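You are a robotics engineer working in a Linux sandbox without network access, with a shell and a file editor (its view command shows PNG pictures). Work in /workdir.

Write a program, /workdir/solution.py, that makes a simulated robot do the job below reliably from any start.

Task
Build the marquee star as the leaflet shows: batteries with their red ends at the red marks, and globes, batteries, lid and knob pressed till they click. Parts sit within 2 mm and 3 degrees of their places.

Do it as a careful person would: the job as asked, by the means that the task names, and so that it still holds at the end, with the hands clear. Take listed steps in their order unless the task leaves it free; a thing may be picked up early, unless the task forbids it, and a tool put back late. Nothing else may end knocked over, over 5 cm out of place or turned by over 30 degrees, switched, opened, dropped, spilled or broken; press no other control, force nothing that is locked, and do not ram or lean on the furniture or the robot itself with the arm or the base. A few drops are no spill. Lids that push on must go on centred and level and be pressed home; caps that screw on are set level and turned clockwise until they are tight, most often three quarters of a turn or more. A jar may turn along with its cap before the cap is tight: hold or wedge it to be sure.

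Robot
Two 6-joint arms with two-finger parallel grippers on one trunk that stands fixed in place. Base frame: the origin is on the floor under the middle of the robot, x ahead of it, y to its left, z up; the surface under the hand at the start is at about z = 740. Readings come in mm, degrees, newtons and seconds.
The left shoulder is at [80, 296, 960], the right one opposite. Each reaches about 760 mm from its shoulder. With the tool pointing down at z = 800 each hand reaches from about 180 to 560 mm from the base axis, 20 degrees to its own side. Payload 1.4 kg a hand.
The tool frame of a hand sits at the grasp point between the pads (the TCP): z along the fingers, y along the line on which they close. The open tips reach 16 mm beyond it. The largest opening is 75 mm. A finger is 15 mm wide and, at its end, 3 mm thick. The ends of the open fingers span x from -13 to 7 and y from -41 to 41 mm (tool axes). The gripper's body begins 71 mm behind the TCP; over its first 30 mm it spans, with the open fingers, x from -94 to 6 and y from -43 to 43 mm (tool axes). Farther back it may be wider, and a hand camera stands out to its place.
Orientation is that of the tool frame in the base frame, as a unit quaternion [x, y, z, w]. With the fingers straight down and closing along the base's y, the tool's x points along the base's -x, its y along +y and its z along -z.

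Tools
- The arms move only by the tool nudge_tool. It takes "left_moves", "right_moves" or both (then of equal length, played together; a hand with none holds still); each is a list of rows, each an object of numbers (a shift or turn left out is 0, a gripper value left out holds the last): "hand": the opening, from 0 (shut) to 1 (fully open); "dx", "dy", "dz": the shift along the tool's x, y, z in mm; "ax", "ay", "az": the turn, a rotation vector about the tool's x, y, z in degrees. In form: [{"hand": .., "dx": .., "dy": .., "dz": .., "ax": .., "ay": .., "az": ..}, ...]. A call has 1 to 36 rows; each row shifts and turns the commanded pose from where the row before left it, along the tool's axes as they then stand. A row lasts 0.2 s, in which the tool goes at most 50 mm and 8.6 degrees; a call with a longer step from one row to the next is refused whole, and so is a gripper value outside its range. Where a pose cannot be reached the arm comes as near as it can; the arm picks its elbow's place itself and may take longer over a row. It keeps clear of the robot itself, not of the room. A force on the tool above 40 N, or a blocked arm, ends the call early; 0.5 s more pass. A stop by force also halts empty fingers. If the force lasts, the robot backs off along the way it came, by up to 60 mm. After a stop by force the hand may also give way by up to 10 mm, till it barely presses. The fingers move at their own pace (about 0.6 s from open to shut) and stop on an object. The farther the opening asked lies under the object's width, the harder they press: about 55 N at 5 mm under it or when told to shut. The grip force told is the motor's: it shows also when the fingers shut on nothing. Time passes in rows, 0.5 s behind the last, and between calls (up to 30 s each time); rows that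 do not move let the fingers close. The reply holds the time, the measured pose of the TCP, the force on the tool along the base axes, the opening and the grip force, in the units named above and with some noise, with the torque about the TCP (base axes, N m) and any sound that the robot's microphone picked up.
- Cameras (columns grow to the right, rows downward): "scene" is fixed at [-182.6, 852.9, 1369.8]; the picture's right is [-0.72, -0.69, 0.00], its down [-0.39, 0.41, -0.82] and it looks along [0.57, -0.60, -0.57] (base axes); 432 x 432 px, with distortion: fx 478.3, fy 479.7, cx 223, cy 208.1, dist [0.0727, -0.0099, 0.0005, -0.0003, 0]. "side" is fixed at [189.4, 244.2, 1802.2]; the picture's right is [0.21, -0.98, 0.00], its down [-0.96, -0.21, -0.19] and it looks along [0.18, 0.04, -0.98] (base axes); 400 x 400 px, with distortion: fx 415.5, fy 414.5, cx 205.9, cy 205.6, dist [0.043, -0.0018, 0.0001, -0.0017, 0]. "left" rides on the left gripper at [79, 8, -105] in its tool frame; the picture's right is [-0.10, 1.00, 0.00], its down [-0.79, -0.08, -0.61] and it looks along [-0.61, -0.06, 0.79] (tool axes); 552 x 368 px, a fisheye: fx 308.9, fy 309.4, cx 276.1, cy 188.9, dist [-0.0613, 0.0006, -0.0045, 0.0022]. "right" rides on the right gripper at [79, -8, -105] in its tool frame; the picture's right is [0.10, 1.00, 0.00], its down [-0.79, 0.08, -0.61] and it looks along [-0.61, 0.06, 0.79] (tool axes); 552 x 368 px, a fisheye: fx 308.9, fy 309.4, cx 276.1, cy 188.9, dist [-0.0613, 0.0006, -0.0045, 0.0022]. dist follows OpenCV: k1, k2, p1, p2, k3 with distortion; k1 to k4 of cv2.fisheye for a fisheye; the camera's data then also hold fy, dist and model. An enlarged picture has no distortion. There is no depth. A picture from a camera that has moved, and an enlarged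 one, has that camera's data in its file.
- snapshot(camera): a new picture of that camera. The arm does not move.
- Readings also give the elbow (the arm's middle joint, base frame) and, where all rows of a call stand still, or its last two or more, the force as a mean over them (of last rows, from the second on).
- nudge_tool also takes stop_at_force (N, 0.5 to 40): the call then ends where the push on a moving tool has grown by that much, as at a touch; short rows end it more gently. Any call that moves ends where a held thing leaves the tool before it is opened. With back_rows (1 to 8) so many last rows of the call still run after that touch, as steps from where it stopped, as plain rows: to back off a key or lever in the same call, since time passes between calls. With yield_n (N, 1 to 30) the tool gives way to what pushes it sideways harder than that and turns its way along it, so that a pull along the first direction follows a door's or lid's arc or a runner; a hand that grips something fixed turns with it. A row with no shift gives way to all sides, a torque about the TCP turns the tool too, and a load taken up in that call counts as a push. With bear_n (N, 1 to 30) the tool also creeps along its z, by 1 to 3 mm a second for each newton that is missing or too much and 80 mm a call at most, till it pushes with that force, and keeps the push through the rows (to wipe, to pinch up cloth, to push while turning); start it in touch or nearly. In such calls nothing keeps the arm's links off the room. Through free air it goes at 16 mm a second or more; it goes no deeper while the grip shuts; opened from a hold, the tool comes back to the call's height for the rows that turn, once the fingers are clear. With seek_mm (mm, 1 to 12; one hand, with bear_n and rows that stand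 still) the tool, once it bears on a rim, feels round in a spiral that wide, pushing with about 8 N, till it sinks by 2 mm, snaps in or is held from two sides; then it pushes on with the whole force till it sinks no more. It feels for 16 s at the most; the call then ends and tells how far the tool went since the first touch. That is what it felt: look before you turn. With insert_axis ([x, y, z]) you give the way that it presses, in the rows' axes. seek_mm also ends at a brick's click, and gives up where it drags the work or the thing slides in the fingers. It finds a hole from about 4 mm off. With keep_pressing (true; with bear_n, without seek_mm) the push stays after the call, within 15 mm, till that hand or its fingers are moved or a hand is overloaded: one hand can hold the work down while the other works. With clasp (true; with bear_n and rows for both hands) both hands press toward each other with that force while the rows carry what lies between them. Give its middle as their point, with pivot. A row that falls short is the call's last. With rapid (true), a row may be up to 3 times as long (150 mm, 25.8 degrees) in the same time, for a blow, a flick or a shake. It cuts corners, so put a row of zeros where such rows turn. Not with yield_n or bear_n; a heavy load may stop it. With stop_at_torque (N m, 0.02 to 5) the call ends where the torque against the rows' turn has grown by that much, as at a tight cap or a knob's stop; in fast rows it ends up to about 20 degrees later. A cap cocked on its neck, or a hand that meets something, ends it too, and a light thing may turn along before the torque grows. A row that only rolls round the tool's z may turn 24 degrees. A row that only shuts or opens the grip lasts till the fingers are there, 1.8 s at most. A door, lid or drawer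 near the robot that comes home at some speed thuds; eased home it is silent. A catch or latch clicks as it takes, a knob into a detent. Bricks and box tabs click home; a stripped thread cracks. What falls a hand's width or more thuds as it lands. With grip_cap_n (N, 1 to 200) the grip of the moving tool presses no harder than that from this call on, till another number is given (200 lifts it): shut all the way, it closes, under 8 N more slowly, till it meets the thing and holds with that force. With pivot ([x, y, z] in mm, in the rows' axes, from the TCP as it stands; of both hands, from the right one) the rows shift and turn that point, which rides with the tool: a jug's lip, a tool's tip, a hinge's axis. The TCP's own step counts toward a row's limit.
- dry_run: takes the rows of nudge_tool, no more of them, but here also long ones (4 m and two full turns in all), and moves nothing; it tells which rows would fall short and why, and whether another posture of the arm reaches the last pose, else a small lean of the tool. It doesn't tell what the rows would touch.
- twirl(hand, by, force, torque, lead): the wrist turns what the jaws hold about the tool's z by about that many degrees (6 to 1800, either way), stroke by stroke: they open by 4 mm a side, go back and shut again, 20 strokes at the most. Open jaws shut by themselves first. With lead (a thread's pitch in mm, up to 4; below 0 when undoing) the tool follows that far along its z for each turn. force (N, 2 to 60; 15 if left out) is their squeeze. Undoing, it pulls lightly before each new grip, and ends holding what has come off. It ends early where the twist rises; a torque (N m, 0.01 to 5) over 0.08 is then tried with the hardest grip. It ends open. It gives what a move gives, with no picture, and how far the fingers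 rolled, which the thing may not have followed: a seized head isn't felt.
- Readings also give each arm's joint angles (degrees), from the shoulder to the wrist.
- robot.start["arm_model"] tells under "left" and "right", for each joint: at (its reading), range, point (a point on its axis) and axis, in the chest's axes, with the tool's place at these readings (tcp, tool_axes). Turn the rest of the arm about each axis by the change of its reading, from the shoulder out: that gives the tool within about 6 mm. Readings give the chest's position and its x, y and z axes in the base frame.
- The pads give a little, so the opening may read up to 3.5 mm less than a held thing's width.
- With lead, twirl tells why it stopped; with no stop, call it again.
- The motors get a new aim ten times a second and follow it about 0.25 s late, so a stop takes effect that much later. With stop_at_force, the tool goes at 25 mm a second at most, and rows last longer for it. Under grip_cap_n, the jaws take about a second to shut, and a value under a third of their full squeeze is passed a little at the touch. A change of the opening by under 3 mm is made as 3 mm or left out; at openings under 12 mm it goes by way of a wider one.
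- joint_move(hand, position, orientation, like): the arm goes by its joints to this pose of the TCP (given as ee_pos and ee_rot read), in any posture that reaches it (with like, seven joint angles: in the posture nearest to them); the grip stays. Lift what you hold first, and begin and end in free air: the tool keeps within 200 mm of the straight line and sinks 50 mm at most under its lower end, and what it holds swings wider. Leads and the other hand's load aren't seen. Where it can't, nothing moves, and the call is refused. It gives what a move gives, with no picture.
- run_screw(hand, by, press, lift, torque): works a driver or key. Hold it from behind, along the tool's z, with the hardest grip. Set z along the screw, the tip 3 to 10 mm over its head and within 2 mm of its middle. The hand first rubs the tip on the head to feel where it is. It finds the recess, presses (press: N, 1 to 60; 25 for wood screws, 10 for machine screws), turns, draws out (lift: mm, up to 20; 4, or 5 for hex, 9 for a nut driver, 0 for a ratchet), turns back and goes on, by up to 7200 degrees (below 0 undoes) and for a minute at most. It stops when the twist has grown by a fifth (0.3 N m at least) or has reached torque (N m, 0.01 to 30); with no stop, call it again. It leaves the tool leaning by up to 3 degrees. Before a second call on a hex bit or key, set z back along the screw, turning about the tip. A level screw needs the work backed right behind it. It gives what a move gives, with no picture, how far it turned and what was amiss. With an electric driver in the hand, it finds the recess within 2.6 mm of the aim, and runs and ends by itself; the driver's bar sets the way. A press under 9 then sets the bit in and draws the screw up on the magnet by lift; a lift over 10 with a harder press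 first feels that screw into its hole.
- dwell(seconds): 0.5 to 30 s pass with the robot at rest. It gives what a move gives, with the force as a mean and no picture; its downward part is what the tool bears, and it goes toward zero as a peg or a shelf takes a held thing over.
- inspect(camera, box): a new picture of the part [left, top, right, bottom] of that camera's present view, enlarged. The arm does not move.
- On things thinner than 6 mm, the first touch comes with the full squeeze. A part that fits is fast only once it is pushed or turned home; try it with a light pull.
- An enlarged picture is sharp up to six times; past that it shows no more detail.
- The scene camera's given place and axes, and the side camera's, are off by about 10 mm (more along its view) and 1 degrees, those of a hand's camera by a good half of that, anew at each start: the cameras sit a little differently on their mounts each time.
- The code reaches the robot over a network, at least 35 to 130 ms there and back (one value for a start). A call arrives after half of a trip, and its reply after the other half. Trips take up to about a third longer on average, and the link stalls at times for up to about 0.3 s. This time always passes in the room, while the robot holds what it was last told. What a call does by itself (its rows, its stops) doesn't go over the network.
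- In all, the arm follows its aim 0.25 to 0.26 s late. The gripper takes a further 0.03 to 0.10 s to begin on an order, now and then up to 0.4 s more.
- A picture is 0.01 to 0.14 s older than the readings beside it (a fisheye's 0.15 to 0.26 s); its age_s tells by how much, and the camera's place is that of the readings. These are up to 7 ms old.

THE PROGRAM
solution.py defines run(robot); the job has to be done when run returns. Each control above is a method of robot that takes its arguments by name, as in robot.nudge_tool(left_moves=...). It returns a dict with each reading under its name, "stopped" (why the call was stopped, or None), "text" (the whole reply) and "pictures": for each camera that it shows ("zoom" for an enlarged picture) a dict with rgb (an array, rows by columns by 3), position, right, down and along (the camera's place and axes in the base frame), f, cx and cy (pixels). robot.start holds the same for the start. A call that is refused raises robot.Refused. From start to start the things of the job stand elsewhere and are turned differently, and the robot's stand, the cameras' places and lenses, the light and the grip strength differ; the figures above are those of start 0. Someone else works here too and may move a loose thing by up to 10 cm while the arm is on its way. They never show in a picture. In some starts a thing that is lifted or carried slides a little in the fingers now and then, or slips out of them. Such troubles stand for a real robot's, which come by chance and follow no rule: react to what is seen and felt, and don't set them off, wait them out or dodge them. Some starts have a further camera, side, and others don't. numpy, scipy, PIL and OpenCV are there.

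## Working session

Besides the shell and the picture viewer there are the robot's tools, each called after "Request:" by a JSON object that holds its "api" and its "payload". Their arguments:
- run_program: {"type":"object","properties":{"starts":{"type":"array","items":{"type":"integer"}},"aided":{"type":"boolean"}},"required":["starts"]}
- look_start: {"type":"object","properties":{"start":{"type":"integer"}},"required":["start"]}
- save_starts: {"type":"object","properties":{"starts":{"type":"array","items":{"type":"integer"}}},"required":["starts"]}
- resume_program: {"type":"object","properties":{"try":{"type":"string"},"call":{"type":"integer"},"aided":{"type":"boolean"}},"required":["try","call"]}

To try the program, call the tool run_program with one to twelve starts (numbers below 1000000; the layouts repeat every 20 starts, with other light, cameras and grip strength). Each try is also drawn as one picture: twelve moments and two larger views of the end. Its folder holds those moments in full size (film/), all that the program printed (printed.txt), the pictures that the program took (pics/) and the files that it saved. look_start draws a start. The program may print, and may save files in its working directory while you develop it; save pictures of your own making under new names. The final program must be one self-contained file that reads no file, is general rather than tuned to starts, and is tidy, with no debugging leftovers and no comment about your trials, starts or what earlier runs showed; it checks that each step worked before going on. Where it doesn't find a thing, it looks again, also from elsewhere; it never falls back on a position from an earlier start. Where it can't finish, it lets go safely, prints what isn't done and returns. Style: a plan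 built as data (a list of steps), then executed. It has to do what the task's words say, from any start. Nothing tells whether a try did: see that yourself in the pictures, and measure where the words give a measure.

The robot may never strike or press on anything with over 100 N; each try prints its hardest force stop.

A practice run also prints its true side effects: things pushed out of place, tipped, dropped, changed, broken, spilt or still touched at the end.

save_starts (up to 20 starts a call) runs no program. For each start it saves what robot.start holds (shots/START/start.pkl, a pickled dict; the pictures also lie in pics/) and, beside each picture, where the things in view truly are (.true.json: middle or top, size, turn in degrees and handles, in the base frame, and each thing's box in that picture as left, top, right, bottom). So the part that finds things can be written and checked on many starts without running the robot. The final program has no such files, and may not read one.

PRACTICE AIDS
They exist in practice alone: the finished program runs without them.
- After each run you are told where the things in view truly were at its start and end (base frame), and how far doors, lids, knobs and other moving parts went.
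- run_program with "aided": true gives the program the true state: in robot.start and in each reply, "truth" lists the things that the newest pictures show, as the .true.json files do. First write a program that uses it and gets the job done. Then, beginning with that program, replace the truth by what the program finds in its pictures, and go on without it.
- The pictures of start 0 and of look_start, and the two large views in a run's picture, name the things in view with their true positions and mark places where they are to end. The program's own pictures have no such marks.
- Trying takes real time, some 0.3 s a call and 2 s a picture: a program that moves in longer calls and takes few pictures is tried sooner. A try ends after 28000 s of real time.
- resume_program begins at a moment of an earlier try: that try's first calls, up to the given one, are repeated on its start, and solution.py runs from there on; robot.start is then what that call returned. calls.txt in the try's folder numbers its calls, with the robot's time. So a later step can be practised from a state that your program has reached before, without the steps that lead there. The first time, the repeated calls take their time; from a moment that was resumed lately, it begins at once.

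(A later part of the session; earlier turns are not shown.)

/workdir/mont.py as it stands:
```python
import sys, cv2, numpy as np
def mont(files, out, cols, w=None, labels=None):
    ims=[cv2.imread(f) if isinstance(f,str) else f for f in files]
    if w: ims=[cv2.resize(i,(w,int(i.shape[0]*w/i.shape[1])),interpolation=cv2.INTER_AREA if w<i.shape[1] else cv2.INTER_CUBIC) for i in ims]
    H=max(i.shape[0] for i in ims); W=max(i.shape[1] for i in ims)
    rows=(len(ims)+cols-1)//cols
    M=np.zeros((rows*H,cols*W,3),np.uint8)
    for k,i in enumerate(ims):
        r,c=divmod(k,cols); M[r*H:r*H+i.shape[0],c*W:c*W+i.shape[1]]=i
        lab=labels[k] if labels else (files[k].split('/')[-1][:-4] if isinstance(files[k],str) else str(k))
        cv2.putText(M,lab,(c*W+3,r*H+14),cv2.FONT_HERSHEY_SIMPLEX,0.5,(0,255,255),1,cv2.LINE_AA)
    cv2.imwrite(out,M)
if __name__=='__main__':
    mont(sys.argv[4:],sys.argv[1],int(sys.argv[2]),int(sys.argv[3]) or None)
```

View /workdir/v/a.png

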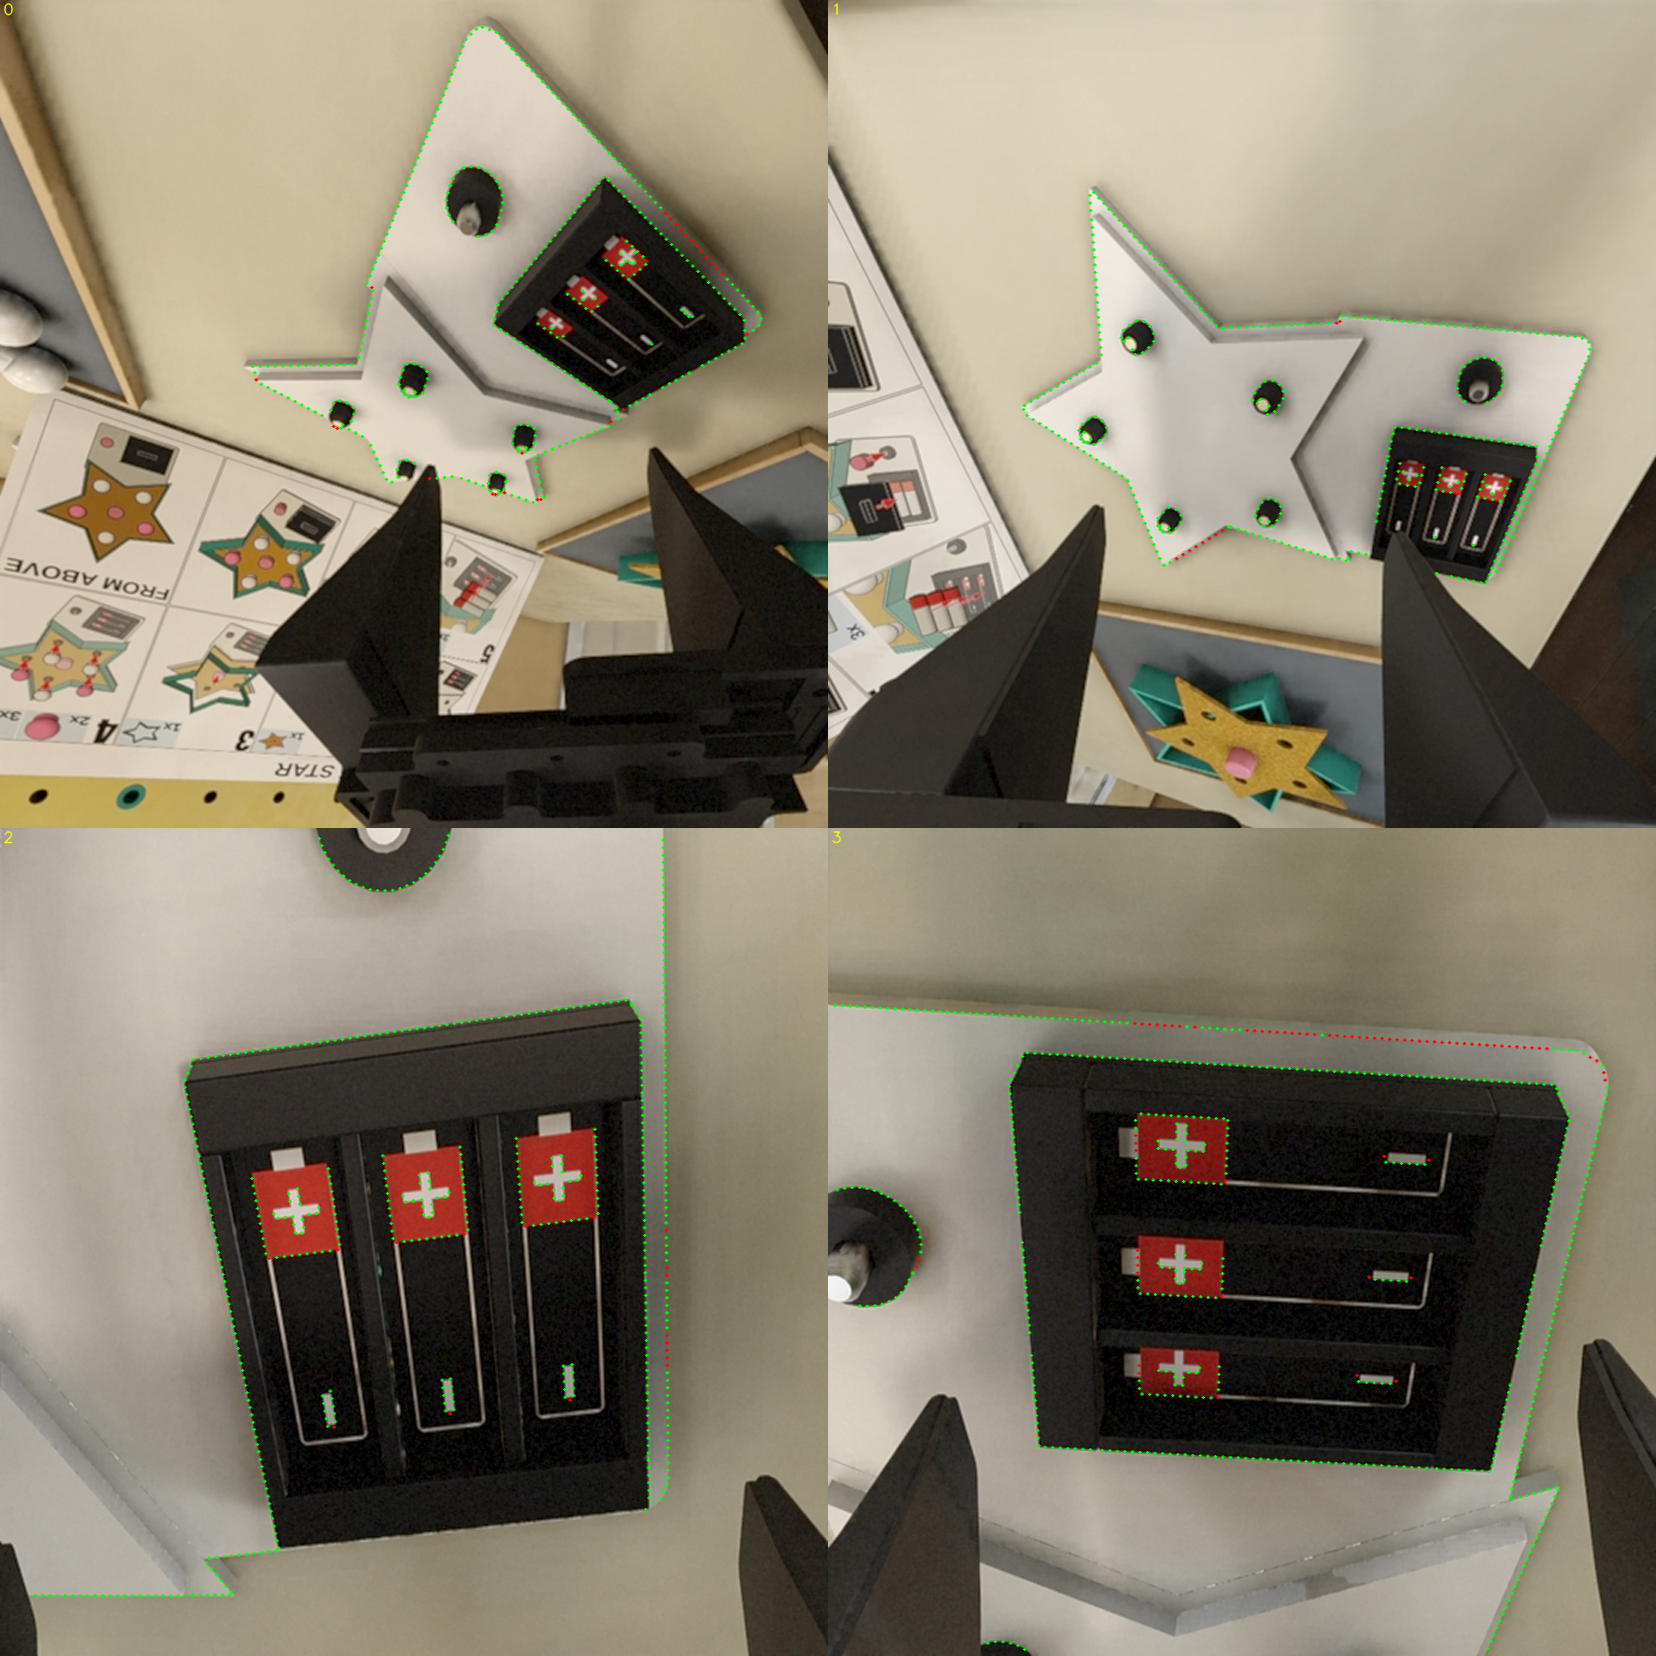

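```bash
cd /workdir; ls; ls dev runs; cat dev/base.py; cat dev/m1_geom.py
```

```text
cal1.pkl
dev
mont.py
off.py
pics
runs
shots
solution.py
start0
survey.py
t.py
v
dev:
base.py
e1.py
e2.py
e3.py
e4.py
m1_geom.py
m2_solids.py
m3_vision.py
shapes0.py

runs:
002_start0
003_start0
004_start0
005_start0
006_start11
006_start19
006_start3
import time, pickle
import numpy as np, cv2
from scipy.spatial.transform import Rotation as Rot
np.set_printoptions(precision=2, suppress=True, linewidth=200)
def pose(p, R):
    T=np.eye(4); T[:3,:3]=R; T[:3,3]=p; return T
def rd(r, h):
    return pose(r[h+'_ee_pos'], Rot.from_quat(r[h+'_ee_rot']).as_matrix())
DOWN=np.diag([-1.,1,-1])
def rv(v): return Rot.from_rotvec(np.radians(v)).as_matrix()
def rows_between(A,B,step=40,turn=7,n=None):
    d=B[:3,3]-A[:3,3]; w=Rot.from_matrix(A[:3,:3].T@B[:3,:3]).as_rotvec()
    if n is None: n=max(1,int(np.ceil(max(np.linalg.norm(d)/step,np.degrees(np.linalg.norm(w))/turn))))
    rows=[]; R=A[:3,:3]
    for i in range(n):
        s=R.T@d/n; a=np.degrees(w)/n
        rows.append(dict(dx=s[0],dy=s[1],dz=s[2],ax=a[0],ay=a[1],az=a[2]))
        R=R@Rot.from_rotvec(w/n).as_matrix()
    return [{k:float(v) for k,v in r.items()} for r in rows]
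class Bot:
    def __init__(s,robot):
        s.r=robot; s.last=robot.start; s.log=[]
        s.cmd={h:rd(robot.start,h) for h in ('left','right')}
    def call(s,name,**kw):
        t=time.time()
        r=getattr(s.r,name)(**kw)
        if 'left_ee_pos' in r: s.last=r
        s.log.append((name,kw,{k:(v if k!='pictures' else {a:{c:d for c,d in b.items() if c!='rgb'} for a,b in v.items()}) for k,v in r.items()},{h:s.cmd[h].copy() for h in s.cmd}))
        return r
    def go(s,h,T,step=40,turn=7,hand=None,hold=0,quiet=False,**kw):
        rows=rows_between(s.cmd[h],T,step,turn)+[{'dx':0.0} for _ in range(hold)]
        if hand is not None: rows[0]['hand']=hand
        s.cmd[h]=T.copy()
        while rows:
            r=s.call('nudge_tool',**{h+'_moves':rows[:36]},**kw); rows=rows[36:]
        M=rd(r,h)
        if not quiet: print(len(s.log),h,'t',r['time_s'],'cmd',T[:3,3],'err',M[:3,3]-T[:3,3],'rot',np.degrees(Rot.from_matrix(M[:3,:3]@T[:3,:3].T).as_rotvec()),'F',r[h+'_wrist_force'],'w',r[h+'_width'],r['stopped'],list(r.get('pictures',{})))
        return r
    def save(s):
        pickle.dump((s.log,{k:v for k,v in s.r.start.items() if k!='pictures'}),open('log.pkl','wb'))
def rx(a): return rv([a,0,0])
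def ry(a): return rv([0,a,0])
def rz(a): return rv([0,0,a])
SIDE={'left':-1.0,'right':1.0}
LIM=np.array([[-148,173],[-88,118],[2,175],[-88,88],[2,178],[-118,118]],float)
L2=np.hypot(245,60); A2=np.degrees(np.arctan2(245,60))
def fk(h,q):
    s=SIDE[h]; R=rz(s*q[0]); p=np.array([60,-300*s,960.])+R@[20,0,0]
    R=R@ry(q[1]); p=p+R@[0,0,264]
    R=R@ry(q[2]-90); p=p+R@[245,0,60]
    R=R@ry(q[3]-90); p=p+R@[0,0,-74]
    R=R@rx(-s*(q[4]-90))@rz(-s*q[5])@DOWN
    return pose(p+R@[44,0,166.3],R)
def ik(h,T):
    s=SIDE[h]; R=T[:3,:3]; W=T[:3,3]-R@[44,0,166.3]-[60,-300*s,960]
    yaw=np.degrees(np.arctan2(W[1],W[0])); M=rz(-yaw)@R@DOWN
    pitch,roll,spin=Rot.from_matrix(M).as_euler('YXZ',degrees=True)
    u=np.hypot(W[0],W[1])-20+74*np.sin(np.radians(pitch)); v=W[2]+74*np.cos(np.radians(pitch))
    d=np.hypot(u,v); c=(d*d-264**2-L2**2)/(2*264*L2)
    if abs(c)>=1: return None
    e=np.arccos(c); q2=np.degrees(np.arctan2(u,v)-np.arctan2(L2*np.sin(e),264+L2*c))
    q3=np.degrees(e)+90-A2
    return np.array([s*yaw,q2,q3,pitch+180-q2-q3,90-s*roll,-s*spin])
def joints(r,h): return np.array(r[h+'_joint angles'])[[0,1,3,4,5,6]]
def ok(h,T,m=3):
    q=ik(h,T); return q is not None and (q>LIM[:,0]+m).all() and (q<LIM[:,1]-m).all()
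def fish(pic,P):
    X=(np.atleast_2d(P)-pic['position'])@np.array([pic['right'],pic['down'],pic['along']]).T
    r=np.hypot(X[:,0],X[:,1])+1e-9; t=np.arctan2(r,X[:,2]); k=pic['dist']
    td=t*(1+k[0]*t**2+k[1]*t**4+k[2]*t**6+k[3]*t**8)
    return np.c_[pic['f']*td*X[:,0]/r+pic['cx'],pic['fy']*td*X[:,1]/r+pic['cy']]
def cam_now(b,h):
    p=b.r.start['pictures'][h]; T0=rd(b.r.start,h); T=rd(b.last,h); D=T@np.linalg.inv(T0)
    return dict(p,position=D[:3,:3]@p['position']+D[:3,3],**{k:D[:3,:3]@p[k] for k in('right','down','along')})
def zoom(b,h,P,rad):
    c=cam_now(b,h); u=fish(c,P)[0]; r=max(46,rad*309/np.linalg.norm(np.array(P)-c['position']))
    box=[int(max(0,u[0]-r)),int(max(0,u[1]-r)),int(min(552,u[0]+r)),int(min(368,u[1]+r))]
    try: return b.call('inspect',camera=h,box=box)
    except b.r.Refused as e: print('refused',box,e)
def pinbox(pic,P,rad):
    X=(np.array(P)-pic['position'])@np.array([pic['right'],pic['down'],pic['along']]).T
    u=pic['f']*X[:2]/X[2]+[pic['cx'],pic['cy']]; r=max(34,rad*pic['f']/X[2])
    return [int(u[0]-r),int(u[1]-r),int(u[0]+r),int(u[1]+r)]
import builtins
_out=open('out.txt','w')
def print(*a): builtins.print(*a,file=_out,flush=True)
import itertools

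import cv2
import numpy as np
from scipy.spatial import ConvexHull
from scipy.spatial.transform import Rotation

# ----------------------------------------------------------------------------
# Poses (4 x 4 matrices, mm) and turns (degrees)
# ----------------------------------------------------------------------------

UP = np.array([0.0, 0.0, 1.0])
DOWN = np.diag([-1.0, 1.0, -1.0])


def turn(vector):
    return cv2.Rodrigues(np.radians(np.array(vector, float)))[0]


def turn_vector(R):
    return np.degrees(Rotation.from_matrix(R).as_rotvec())


def rx(angle):
    return turn([angle, 0, 0])


def ry(angle):
    return turn([0, angle, 0])


def rz(angle):
    return turn([0, 0, angle])


def pose(position=(0, 0, 0), R=np.eye(3)):
    T = np.eye(4)
    T[:3, :3], T[:3, 3] = R, position
    return T


def inv(T):
    return pose(-T[:3, :3].T @ T[:3, 3], T[:3, :3].T)


def apply(T, points):
    return np.asarray(points, float) @ T[:3, :3].T + T[:3, 3]


def shifted(T, shift):
    return pose(T[:3, 3] + shift, T[:3, :3])


def twist(x, pivot=(0, 0, 0)):
    """The pose that turns by x[3:] about the pivot and shifts by x[:3]."""
    R = turn(x[3:6])
    return pose(x[:3] + (pivot - R @ pivot), R)


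def norm(v):
    return float(np.linalg.norm(v))


def unit(v):
    return np.asarray(v, float) / (norm(v) + 1e-12)


def angle_between(a, b):
    return float(np.degrees(np.arccos(np.clip(unit(a) @ unit(b), -1, 1))))


def turn_between(A, B):
    return norm(turn_vector(A[:3, :3].T @ B[:3, :3]))


def swing(a, b):
    """The shortest turn that takes direction a to direction b."""
    return turn(unit(np.cross(a, b)) * angle_between(a, b))


def heading(v):
    return float(np.degrees(np.arctan2(v[1], v[0])))


def wrap(angle, period=360.0):
    return (angle + period / 2) % period - period / 2


def polar(radius, angle):
    return radius * np.array([np.cos(np.radians(angle)), np.sin(np.radians(angle))])
```

```bash
cd /workdir; cat dev/m2_solids.py dev/m3_vision.py dev/shapes0.py off.py
```

```text
# ----------------------------------------------------------------------------
# Convex solids, of which all things are modelled
# ----------------------------------------------------------------------------

PAINTS = {
    'black': (10, 10, 9), 'board': (160, 153, 143), 'table': (135, 120, 85), 'felt': (48, 48, 47),
    'wood': (150, 110, 55), 'gold': (140, 88, 10), 'teal': (18, 100, 78), 'pink': (165, 58, 75),
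    'red': (140, 14, 10), 'white': (180, 170, 152), 'lamp': (170, 150, 100), 'steel': (70, 65, 55),
    'hand': (14, 13, 12),
}


class Solid:
    """The convex hull of some points. Only a traced solid's outline is sought in pictures."""

    def __init__(self, points, paint, traced=True):
        self.points, self.paint, self.traced = np.array(points, float), paint, traced
        self.planes = np.unique(ConvexHull(self.points).equations.round(6), axis=0)
        self.middle = (self.points.min(0) + self.points.max(0)) / 2
        self.radius = np.linalg.norm(self.points - self.middle, axis=1).max()

    def corners(self, eye):
        return self.points

    def depths(self, eye, rays):
        """How far along each unit ray the solid begins; inf where it is missed."""
        slope = rays @ self.planes[:, :3].T
        t = -(self.planes[:, :3] @ eye + self.planes[:, 3]) / np.where(slope == 0, 1e-12, slope)
        enter = np.where(slope < 0, t, -np.inf).max(1)
        leave = np.where(slope >= 0, t, np.inf).min(1)
        return np.where((enter < leave) & (enter > 0), enter, np.inf)

    def distances(self, points):
        """A lower bound of each point's distance, negative inside."""
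        return (points @ self.planes[:, :3].T + self.planes[:, 3]).max(1)


class Ball:
    def __init__(self, radius, paint):
        self.middle, self.radius, self.paint, self.traced = np.zeros(3), radius, paint, True

    def corners(self, eye):
        share = self.radius / norm(eye)
        rim = np.c_[polar(self.radius * np.sqrt(max(1 - share ** 2, 0)), np.arange(0, 360, 3.0)).T,
                    np.full(120, self.radius * share)]
        return rim @ swing(UP, eye + 1e-9).T

    def depths(self, eye, rays):
        along = -rays @ eye
        square = along ** 2 - eye @ eye + self.radius ** 2
        return np.where((square > 0) & (along > 0), along - np.sqrt(np.abs(square)), np.inf)

    def distances(self, points):
        return np.linalg.norm(points, axis=1) - self.radius


def prism(outline, bottom, top, paint, traced=True):
    return Solid([(x, y, z) for x, y in outline for z in (bottom, top)], paint, traced)


def block(xs, ys, zs, paint, traced=True):
    return Solid(list(itertools.product(xs, ys, zs)), paint, traced)


def lathe(profile, paint, place=np.eye(4), traced=True):
    """A round solid about z from (radius, height) pairs."""
    rings = [(*polar(r, a), z) for r, z in profile for a in np.arange(0, 360, 9.0)]
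    return Solid(apply(place, rings), paint, traced)


def star(tip, notch, bottom, top, paint, traced=True):
    return [prism([(0, 0), polar(notch, a - 36), polar(tip, a), polar(notch, a + 36)], bottom, top, paint, traced)
            for a in STAR_POINTS]


STAR_POINTS = (90, 162, 234, 306, 18)


# ----------------------------------------------------------------------------
# Pictures: the outlines of the models are fitted to the edges in them
# ----------------------------------------------------------------------------

class View:
    """A picture with its lens. Points are given in the camera's frame (right, down, along)."""

    def __init__(self, picture):
        self.rgb = np.asarray(picture['rgb'])
        self.image = self.rgb.astype(np.float32)
        self.size = np.array(self.rgb.shape[1::-1])
        self.focal = np.array([picture['f'], picture.get('fy', picture['f'])])
        self.centre = np.array([picture['cx'], picture['cy']])
        self.fisheye = picture.get('model') == 'fisheye'
        self.bend = picture.get('dist', np.zeros(4))
        self.read = pose(picture['position'], np.array([picture[k] for k in ('right', 'down', 'along')]).T)
        self.read[:3, :3] = Rotation.from_matrix(self.read[:3, :3]).as_matrix()

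    def stretch(self, angle):
        return angle * (1 + sum(k * angle ** (2 * i + 2) for i, k in enumerate(self.bend[:4])))

    def project(self, points):
        points = np.asarray(points, float)
        if self.fisheye:
            off = np.hypot(points[..., :1], points[..., 1:2]) + 1e-9
            flat = points[..., :2] / off * self.stretch(np.minimum(np.arctan2(off, points[..., 2:]), 1.3))
        else:
            flat = points[..., :2] / np.maximum(points[..., 2:], 1e-3)
        return flat * self.focal + self.centre

    def rays(self, pixels):
        flat = (np.asarray(pixels, float) - self.centre) / self.focal
        off = np.hypot(flat[..., :1], flat[..., 1:]) + 1e-9
        table = np.linspace(0, 1.3, 300)
        angle = np.interp(off, self.stretch(table), table) if self.fisheye else np.arctan(off)
        return np.concatenate([flat / off * np.sin(angle), np.cos(angle)], -1)

    def holds(self, pixels, margin=0.0):
        inside = ((pixels >= margin) & (pixels <= self.size - 1 - margin)).all(-1)
        return inside & (np.linalg.norm((pixels - self.centre) / self.focal, axis=-1) < 0.93 if self.fisheye else True)

    def colours(self, pixels):
        grid = pixels.astype(np.float32)
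        return cv2.remap(self.image, grid[..., 0], grid[..., 1], cv2.INTER_LINEAR, borderMode=cv2.BORDER_REPLICATE)


def cast(bodies, rays):
    """For each ray, the number of the first solid met among all bodies' solids, or -1."""
    nearest, first, number = np.full(len(rays), np.inf), np.full(len(rays), -1), 0
    for solids, place in bodies:
        eye, local = inv(place)[:3, 3], rays @ place[:3, :3]
        for solid in solids:
            to = solid.middle - eye
            near = np.flatnonzero((local @ to) ** 2 >= to @ to - solid.radius ** 2)
            if len(near):
                depth = solid.depths(eye, local[near])
                closer = depth < nearest[near]
                nearest[near[closer]], first[near[closer]] = depth[closer], number
            number += 1
    return first


def trace(view, solid, place, spacing):
    """Points along a solid's outline (its own frame), their pixels and the outward normals there."""
    corners = solid.corners(inv(place)[:3, 3])
    seen = apply(place, corners)
    if seen[:, 2].min() < 3:
        return np.zeros((0, 3)), np.zeros((0, 2)), np.zeros((0, 2))
    flat = seen[:, :2] / seen[:, 2:] * view.focal[0]
    ring = cv2.convexHull(flat.astype(np.float32), returnPoints=False)[:, 0]
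    after = np.roll(ring, -1)
    lengths = np.linalg.norm(flat[after] - flat[ring], axis=1) + 1e-9
    ends = np.cumsum(lengths)
    count = int(np.clip(ends[-1] / spacing, 8, 600))
    at = (np.arange(count) + 0.5) * ends[-1] / count
    side = np.searchsorted(ends, at)
    a, b = ring[side], after[side]
    share = 1 - (ends[side] - at) / lengths[side]
    share = share * seen[a, 2] / (share * seen[a, 2] + (1 - share) * seen[b, 2])
    points = corners[a] + share[:, None] * (corners[b] - corners[a])
    pixels = view.project(apply(place, points))
    tangent = view.project(apply(place, points + 1e-3 * (corners[b] - corners[a]))) - pixels
    normals = np.c_[tangent[:, 1], -tangent[:, 0]] / (np.linalg.norm(tangent, axis=1)[:, None] + 1e-15)
    keep = view.holds(pixels, 3)
    return points[keep], pixels[keep], normals[keep]


def tone(colours):
    return np.log(np.asarray(colours, np.float32) + 12)


class Outline:
    """The visible edges of a model, each with the colour step that is expected across it."""

    def __init__(self, view, solids, place, others=(), backdrop='table', spacing=5.0):
        traced = [(i, *trace(view, s, place, spacing)) for i, s in enumerate(solids) if s.traced]
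        owner = np.concatenate([np.full(len(t[1]), t[0]) for t in traced])
        points, pixels, normals = (np.concatenate([t[k] for t in traced]) for k in (1, 2, 3))
        bodies = [(solids, place), *others]
        paints = np.array([s.paint for body, _ in bodies for s in body] + [backdrop])
        probes = pixels + np.array([-2.2, -0.3, 0.3, 2.2])[:, None, None] * normals
        deep, inner, outer, far = cast(bodies, view.rays(probes.reshape(-1, 2))).reshape(4, -1)
        tones = tone([PAINTS[p] for p in paints])
        step = tones[inner] - tones[outer]
        strength = np.linalg.norm(step, axis=1)
        keep = ((inner == owner) & (paints[deep] == paints[inner]) & (paints[far] == paints[outer])
                & (strength > 0.25))
        self.view, self.owner = view, owner[keep]
        self.points, self.pixels, self.normals = points[keep], pixels[keep], normals[keep]
        self.strength = strength[keep]
        self.step = step[keep] / self.strength[:, None]

    def __len__(self):
        return len(self.points)

    def profiles(self, reach):
        """Colours across each edge, and how well each offset looks like the expected step (0 to 1)."""
        offsets = np.arange(-reach - 4, reach + 5.0)
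        across = self.pixels[:, None] + offsets[:, None] * self.normals[:, None]
        along = (self.normals[:, ::-1] * [1, -1])[:, None]
        colours = sum(self.view.colours(across + k * along) for k in (-1.5, 0, 1.5)) / 3
        tones = tone(colours)
        step = (tones[:, 1:-7] + tones[:, 2:-6] + tones[:, 3:-5] - tones[:, 5:-3] - tones[:, 6:-2] - tones[:, 7:-1]) / 3
        agree = np.einsum('nlc,nc->nl', step, self.step)
        likeness = np.clip(agree / (np.linalg.norm(step, axis=2) + 1e-6), 0, 1) ** 3
        strength = np.maximum(agree, 0) * likeness / self.strength[:, None]
        return colours, strength / (strength + 0.35) * self.view.holds(across[:, 4:-4], 1)

    def find(self, reach):
        """The offset of the best edge along each normal, to a fraction of a pixel, and its quality."""
        colours, score = self.profiles(reach)
        offsets, rows = np.arange(-reach, reach + 1.0), np.arange(len(self))
        peaks = (score >= np.roll(score, 1, 1)) & (score >= np.roll(score, -1, 1))
        best = np.argmax(score * peaks * np.exp(-0.5 * (offsets / (0.8 * reach)) ** 2), axis=1)
        near = colours[rows[:, None], best[:, None] + np.arange(1, 8)] ** EDGE_GAMMA
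        rise = np.einsum('nlc,nc->nl', np.diff(near, axis=1), near[:, -2] - near[:, 1])
        rise = np.maximum(rise - 0.15 * rise.max(1, keepdims=True), 1e-9)
        return offsets[best] + rise @ np.arange(-2.5, 3) / rise.sum(1), score[rows, best]

    def best_shift(self, reach):
        """The shift of the whole outline, within reach pixels, that meets the most edges."""
        pace = max(1, reach // 24)
        score = self.profiles(int(1.5 * reach) + 1)[1]
        score = cv2.dilate(score.astype(np.float32), np.ones((1, 2 * max(pace, reach // 12) + 1)))
        grid = np.arange(-reach, reach + 1, pace)
        shifts = np.stack(np.meshgrid(grid, grid), -1).reshape(-1, 2)
        columns = np.rint(self.normals @ shifts.T).astype(int) + score.shape[1] // 2
        total = np.take_along_axis(score, columns, 1).mean(0) * (1 - 0.1 * (shifts ** 2).sum(1) / reach ** 2)
        return shifts[np.argmax(total)]


EDGE_GAMMA = 1.0


class Fit:
    """A model's pose in the camera's frame, found from a guess with spreads (mm, degrees; the model's axes).

    share is the part of its expected edges that the picture bears out, spread what doubt is left.
    """

    def __init__(self, view, solids, guess, spread, others=(), backdrop='table', reach=4.0, pivot=None):
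        self.place, self.share, self.count, self.spread = guess, 0.0, 0, np.array(spread, float)
        outline = Outline(view, solids, guess, others, backdrop)
        if len(outline) < 12:
            return
        pivot = outline.points.mean(0) if pivot is None else np.array(pivot, float)
        middle = apply(guess, outline.points.mean(0))
        scale = view.focal[0] / middle[2]
        prior, x = np.diag(1 / np.array(spread, float) ** 2), np.zeros(6)
        reach = int(np.clip(reach * scale, 3, 160))
        if reach > 8:
            aim = view.rays(view.project(middle) + outline.best_shift(reach)) * norm(middle)
            x[:3] = guess[:3, :3].T @ (aim - middle)
            reach = max(6, reach // 3)
        for reach in (reach, max(4, reach // 2), max(4, reach // 4), 3):
            outline = Outline(view, solids, guess @ twist(x, pivot), others, backdrop)
            if len(outline) < 12:
                return
            offsets, quality = outline.find(reach)
            targets = outline.pixels + offsets[:, None] * outline.normals
            worth = np.clip((quality - 0.15) / 0.4, 0, 1) * min(1.0, 60 / len(outline))

            def misses(x):
                pixels = view.project(apply(guess @ twist(x, pivot), outline.points))
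                return ((pixels - targets) * outline.normals).sum(1)

            slopes = np.array([(misses(x + e) - misses(x - e)) / 0.02 for e in 0.01 * np.eye(6)]).T
            for width in reach * np.array([0.6, 0.4, 0.25, 0.2]):
                miss = misses(x)
                weight = worth / (1 + (miss / width) ** 2) ** 2 / (0.3 + 0.08 * reach) ** 2
                stiffness = slopes.T @ (weight[:, None] * slopes) + prior
                x = x - np.linalg.solve(stiffness, slopes.T @ (weight * miss) + prior @ x)
        self.place, self.count, self.outline = guess @ twist(x, pivot), len(outline), outline
        self.miss, self.targets = misses(x), targets
        self.good = (np.abs(self.miss) < max(1.3, 0.25 * scale)) & (quality > 0.2)
        self.share = float(self.good.mean())
        self.pivot, self.covariance = pivot, np.linalg.inv(stiffness)
        self.spread = np.sqrt(np.diag(self.covariance))


G=dict(oR=108.3,orr=57.5,pz=4.0,pR=99.5,pr=53.5,padz=10.0,sR=54.0,sr=5.75,sz1=18.5,sr2=3.8,sz2=21.6,lr=2.6,lz=21.8,
       px0=-55.7,px1=64.0,py0=-160.0,bx=-14.0,by=-127.0,bw=35.0,bh=28.0,bz=16.0,fz=6.0,iw=25.8,ih=26.0,pitch=18.0,dz=13.0,
       m0=-7.0,m1=6.2,mh=5.4,plx=0.0,pll=3.6,plw=0.8,mix=-30.6,kx=46.4,ky=-127.0,kr=8.0,kz=10.0)
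def board_solids(g):
    s=star(g['oR'],g['orr'],0,g['pz'],'board')+star(g['pR'],g['pr'],g['pz'],g['padz'],'board')
    s.append(prism([(g['px0'],-70),(g['px1'],-70),(g['px1'],g['py0']+5),(g['px1']-1.5,g['py0']+1.5),(g['px1']-5,g['py0']),(g['px0']+5,g['py0']),(g['px0']+1.5,g['py0']+1.5),(g['px0'],g['py0']+5)],0,g['pz'],'board'))
    s.append(block((-50,50),(-71,-40),(0,g['pz']),'board'))
    for a in STAR_POINTS:
        at=pose([*polar(g['sR'],a),0])
        s.append(lathe([(g['sr'],g['padz']),(g['sr'],g['sz1']),(g['sr2'],g['sz2'])],'black',at))
        s.append(lathe([(g['lr'],g['sz2']-1),(g['lr'],g['lz'])],'lamp',at))
    bx,by=g['bx'],g['by']
    X=(bx-g['bw'],bx+g['bw']);Y=(by-g['bh'],by+g['bh'])
    s.append(block(X,Y,(g['pz'],g['fz']),'black'))
    for k in(-1,1):
        s.append(block((bx+k*g['iw'],bx+k*g['bw']),Y,(g['pz'],g['bz']),'black'))
        s.append(block(X,(by+k*g['ih'],by+k*g['bh']),(g['pz'],g['bz']),'black'))
        s.append(block(X,(by+k*g['pitch']/2-1,by+k*g['pitch']/2+1),(g['pz'],g['dz']),'black',False))
    for k in(-1,0,1):
        y=by+k*g['pitch']
        s.append(block((g['m0'],g['m1']),(y-g['mh'],y+g['mh']),(g['fz']-.5,g['fz']+.05),'red'))
        s.append(block((g['plx']-g['pll'],g['plx']+g['pll']),(y-g['plw'],y+g['plw']),(g['fz']-.5,g['fz']+.1),'white'))
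        s.append(block((g['plx']-g['plw'],g['plx']+g['plw']),(y-g['pll'],y+g['pll']),(g['fz']-.5,g['fz']+.1),'white'))
        s.append(block((g['mix']-3,g['mix']+3),(y-g['plw'],y+g['plw']),(g['fz']-.5,g['fz']+.1),'white'))
    at=pose([g['kx'],g['ky'],0])
    s.append(lathe([(g['kr'],g['pz']),(g['kr'],g['kz'])],'black',at))
    s.append(lathe([(3,g['kz']),(3,20),(2,22)],'black',at,False))
    return s
def finger(side,width,grow=0.0):
    w=width/2
    def P(L): return [(x,side*(w+y),z) for x,y,z in L]
    a=P([(x,y,z) for x,z,t in[(6.5+grow,16+grow,3),(-7-grow,16+grow,3),(6.5+grow,-4,7),(-25-grow,-4,7)] for y in(-grow,t+grow)])
    b=P([(x,y,z) for x,z,t in[(6.5+grow,-4,7),(-25-grow,-4,7),(6.5+grow,-30,16),(-53-grow,-30,16)] for y in(-grow,t+grow)])
    c=P([(x,y,z) for x,z,t in[(6.5+grow,-30,16),(-53-grow,-30,16),(6.5+grow,-65,25),(-94,-44,25),(-94,-65,25)] for y in(-grow,t+grow)])
    return [Solid(v,'hand',False) for v in(a,b,c)]
def hand_solids(width,grow=0.0): return finger(1,width,grow)+finger(-1,width,grow)+[block((-94,8),(-45,45),(-100,-50),'hand',False)]
import json,glob,pickle,os,time
exec(open('dev/base.py').read().split('import builtins')[0])
for f in ('m1_geom','m2_solids','m3_vision','shapes0'): exec(open(f'dev/{f}.py').read())
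from mont import mont
def loadpic(f):
    d=json.load(open(f[:-4]+'.json')); d={k:(np.array(v) if isinstance(v,list) else v) for k,v in d.items()}
    d['rgb']=cv2.imread(f)[:,:,::-1].copy(); return d
def gam(im,g=0.5): return (255*(im/255.)**g).astype(np.uint8)
def lastrun(): return sorted(glob.glob('runs/*'))[-1]
def draw(view,fits,s=1.5,g=0.6):
    im=cv2.resize(gam(view.rgb,g)[:,:,::-1],None,fx=s,fy=s,interpolation=cv2.INTER_CUBIC)
    for f in fits:
        if isinstance(f,Outline):
            for u in f.pixels: cv2.circle(im,tuple(np.int32((u+.5)*s*8-4)),8,(255,255,0),-1,cv2.LINE_AA,3)
        elif f.count:
            for u,g in zip(view.project(apply(f.place,f.outline.points)),f.good): cv2.circle(im,tuple(np.int32((u+.5)*s*8-4)),8,(0,255,0) if g else (0,0,255),-1,cv2.LINE_AA,3)
    return im
def runpics(d):
    log,st=pickle.load(open(d+'/log.pkl','rb'))
    fs=[f for f in sorted(glob.glob(d+'/pics/*.png')) if not os.path.basename(f).startswith('000_')]
    out=[]; last=st
    for name,kw,r,cmd in log:
        if 'left_ee_pos' in r: last=r
        if name in('inspect','snapshot'): out.append(dict(file=fs[len(out)],cam=kw['camera'],last=last,cmd=cmd))
    return out,st
def bary(solid,pts):
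    """for each point: vertex pair and share"""
    V=solid.points; out=[]
    I,J=np.triu_indices(len(V),1); D=V[J]-V[I]; L=(D*D).sum(1)+1e-12
    for p in pts:
        s=np.clip(((p-V[I])*D).sum(1)/L,0,1); e=np.linalg.norm(V[I]+s[:,None]*D-p,axis=1)+1e-9*L
        k=np.argmin(e); out.append((I[k],J[k],s[k]))
    return np.array(out)
def shapefit(items,make,g,free,soft=1.0):
    """items: list of (view, fit); one Gauss-Newton step on the shape with the poses eliminated"""
    S0=make(g); dS={k:make(dict(g,**{k:g[k]+0.01})) for k in free}
    H=np.eye(len(free))/soft**2*1.0; b=np.zeros(len(free)); rs=[]
    for v,f in items:
        o=f.outline; m=f.good; P=o.points[m]; own=o.owner[m]; n=o.normals[m]; tg=f.targets[m]
        res=lambda T,Q:((v.project(apply(T,Q))-tg)*n).sum(1)
        r=res(f.place,P); Jp=np.array([(res(f.place@twist(e,f.pivot),P)-r)/0.01 for e in 0.01*np.eye(6)]).T
        dP={k:np.zeros_like(P) for k in free}
        for i in np.unique(own):
            idx=np.flatnonzero(own==i)
            if isinstance(S0[i],Ball):
                for k in free: dP[k][idx]=P[idx]*(dS[k][i].radius/S0[i].radius-1)
                continue
            B=bary(S0[i],P[idx]); a=B[:,0].astype(int); c=B[:,1].astype(int); s=B[:,2:]
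            for k in free:
                d=dS[k][i].points-S0[i].points; dP[k][idx]=d[a]*(1-s)+d[c]*s
        Js=np.array([(res(f.place,P+dP[k])-r)/0.01 for k in free]).T
        w=1/(1+(r/0.7)**2)/0.4**2/4
        A=Jp.T@(w[:,None]*Jp)+np.eye(6)*1e-3; Cx=Jp.T@(w[:,None]*Js)
        H+=Js.T@(w[:,None]*Js)-Cx.T@np.linalg.solve(A,Cx); b+=Js.T@(w*r)-Cx.T@np.linalg.solve(A,Jp.T@(w*r)); rs.append(r)
    d=-np.linalg.solve(H,b); sd=np.sqrt(np.diag(np.linalg.inv(H))); rs=np.concatenate(rs)
    return dict(g,**{k:g[k]+x for k,x in zip(free,d)}),dict(zip(free,sd)),rs
```

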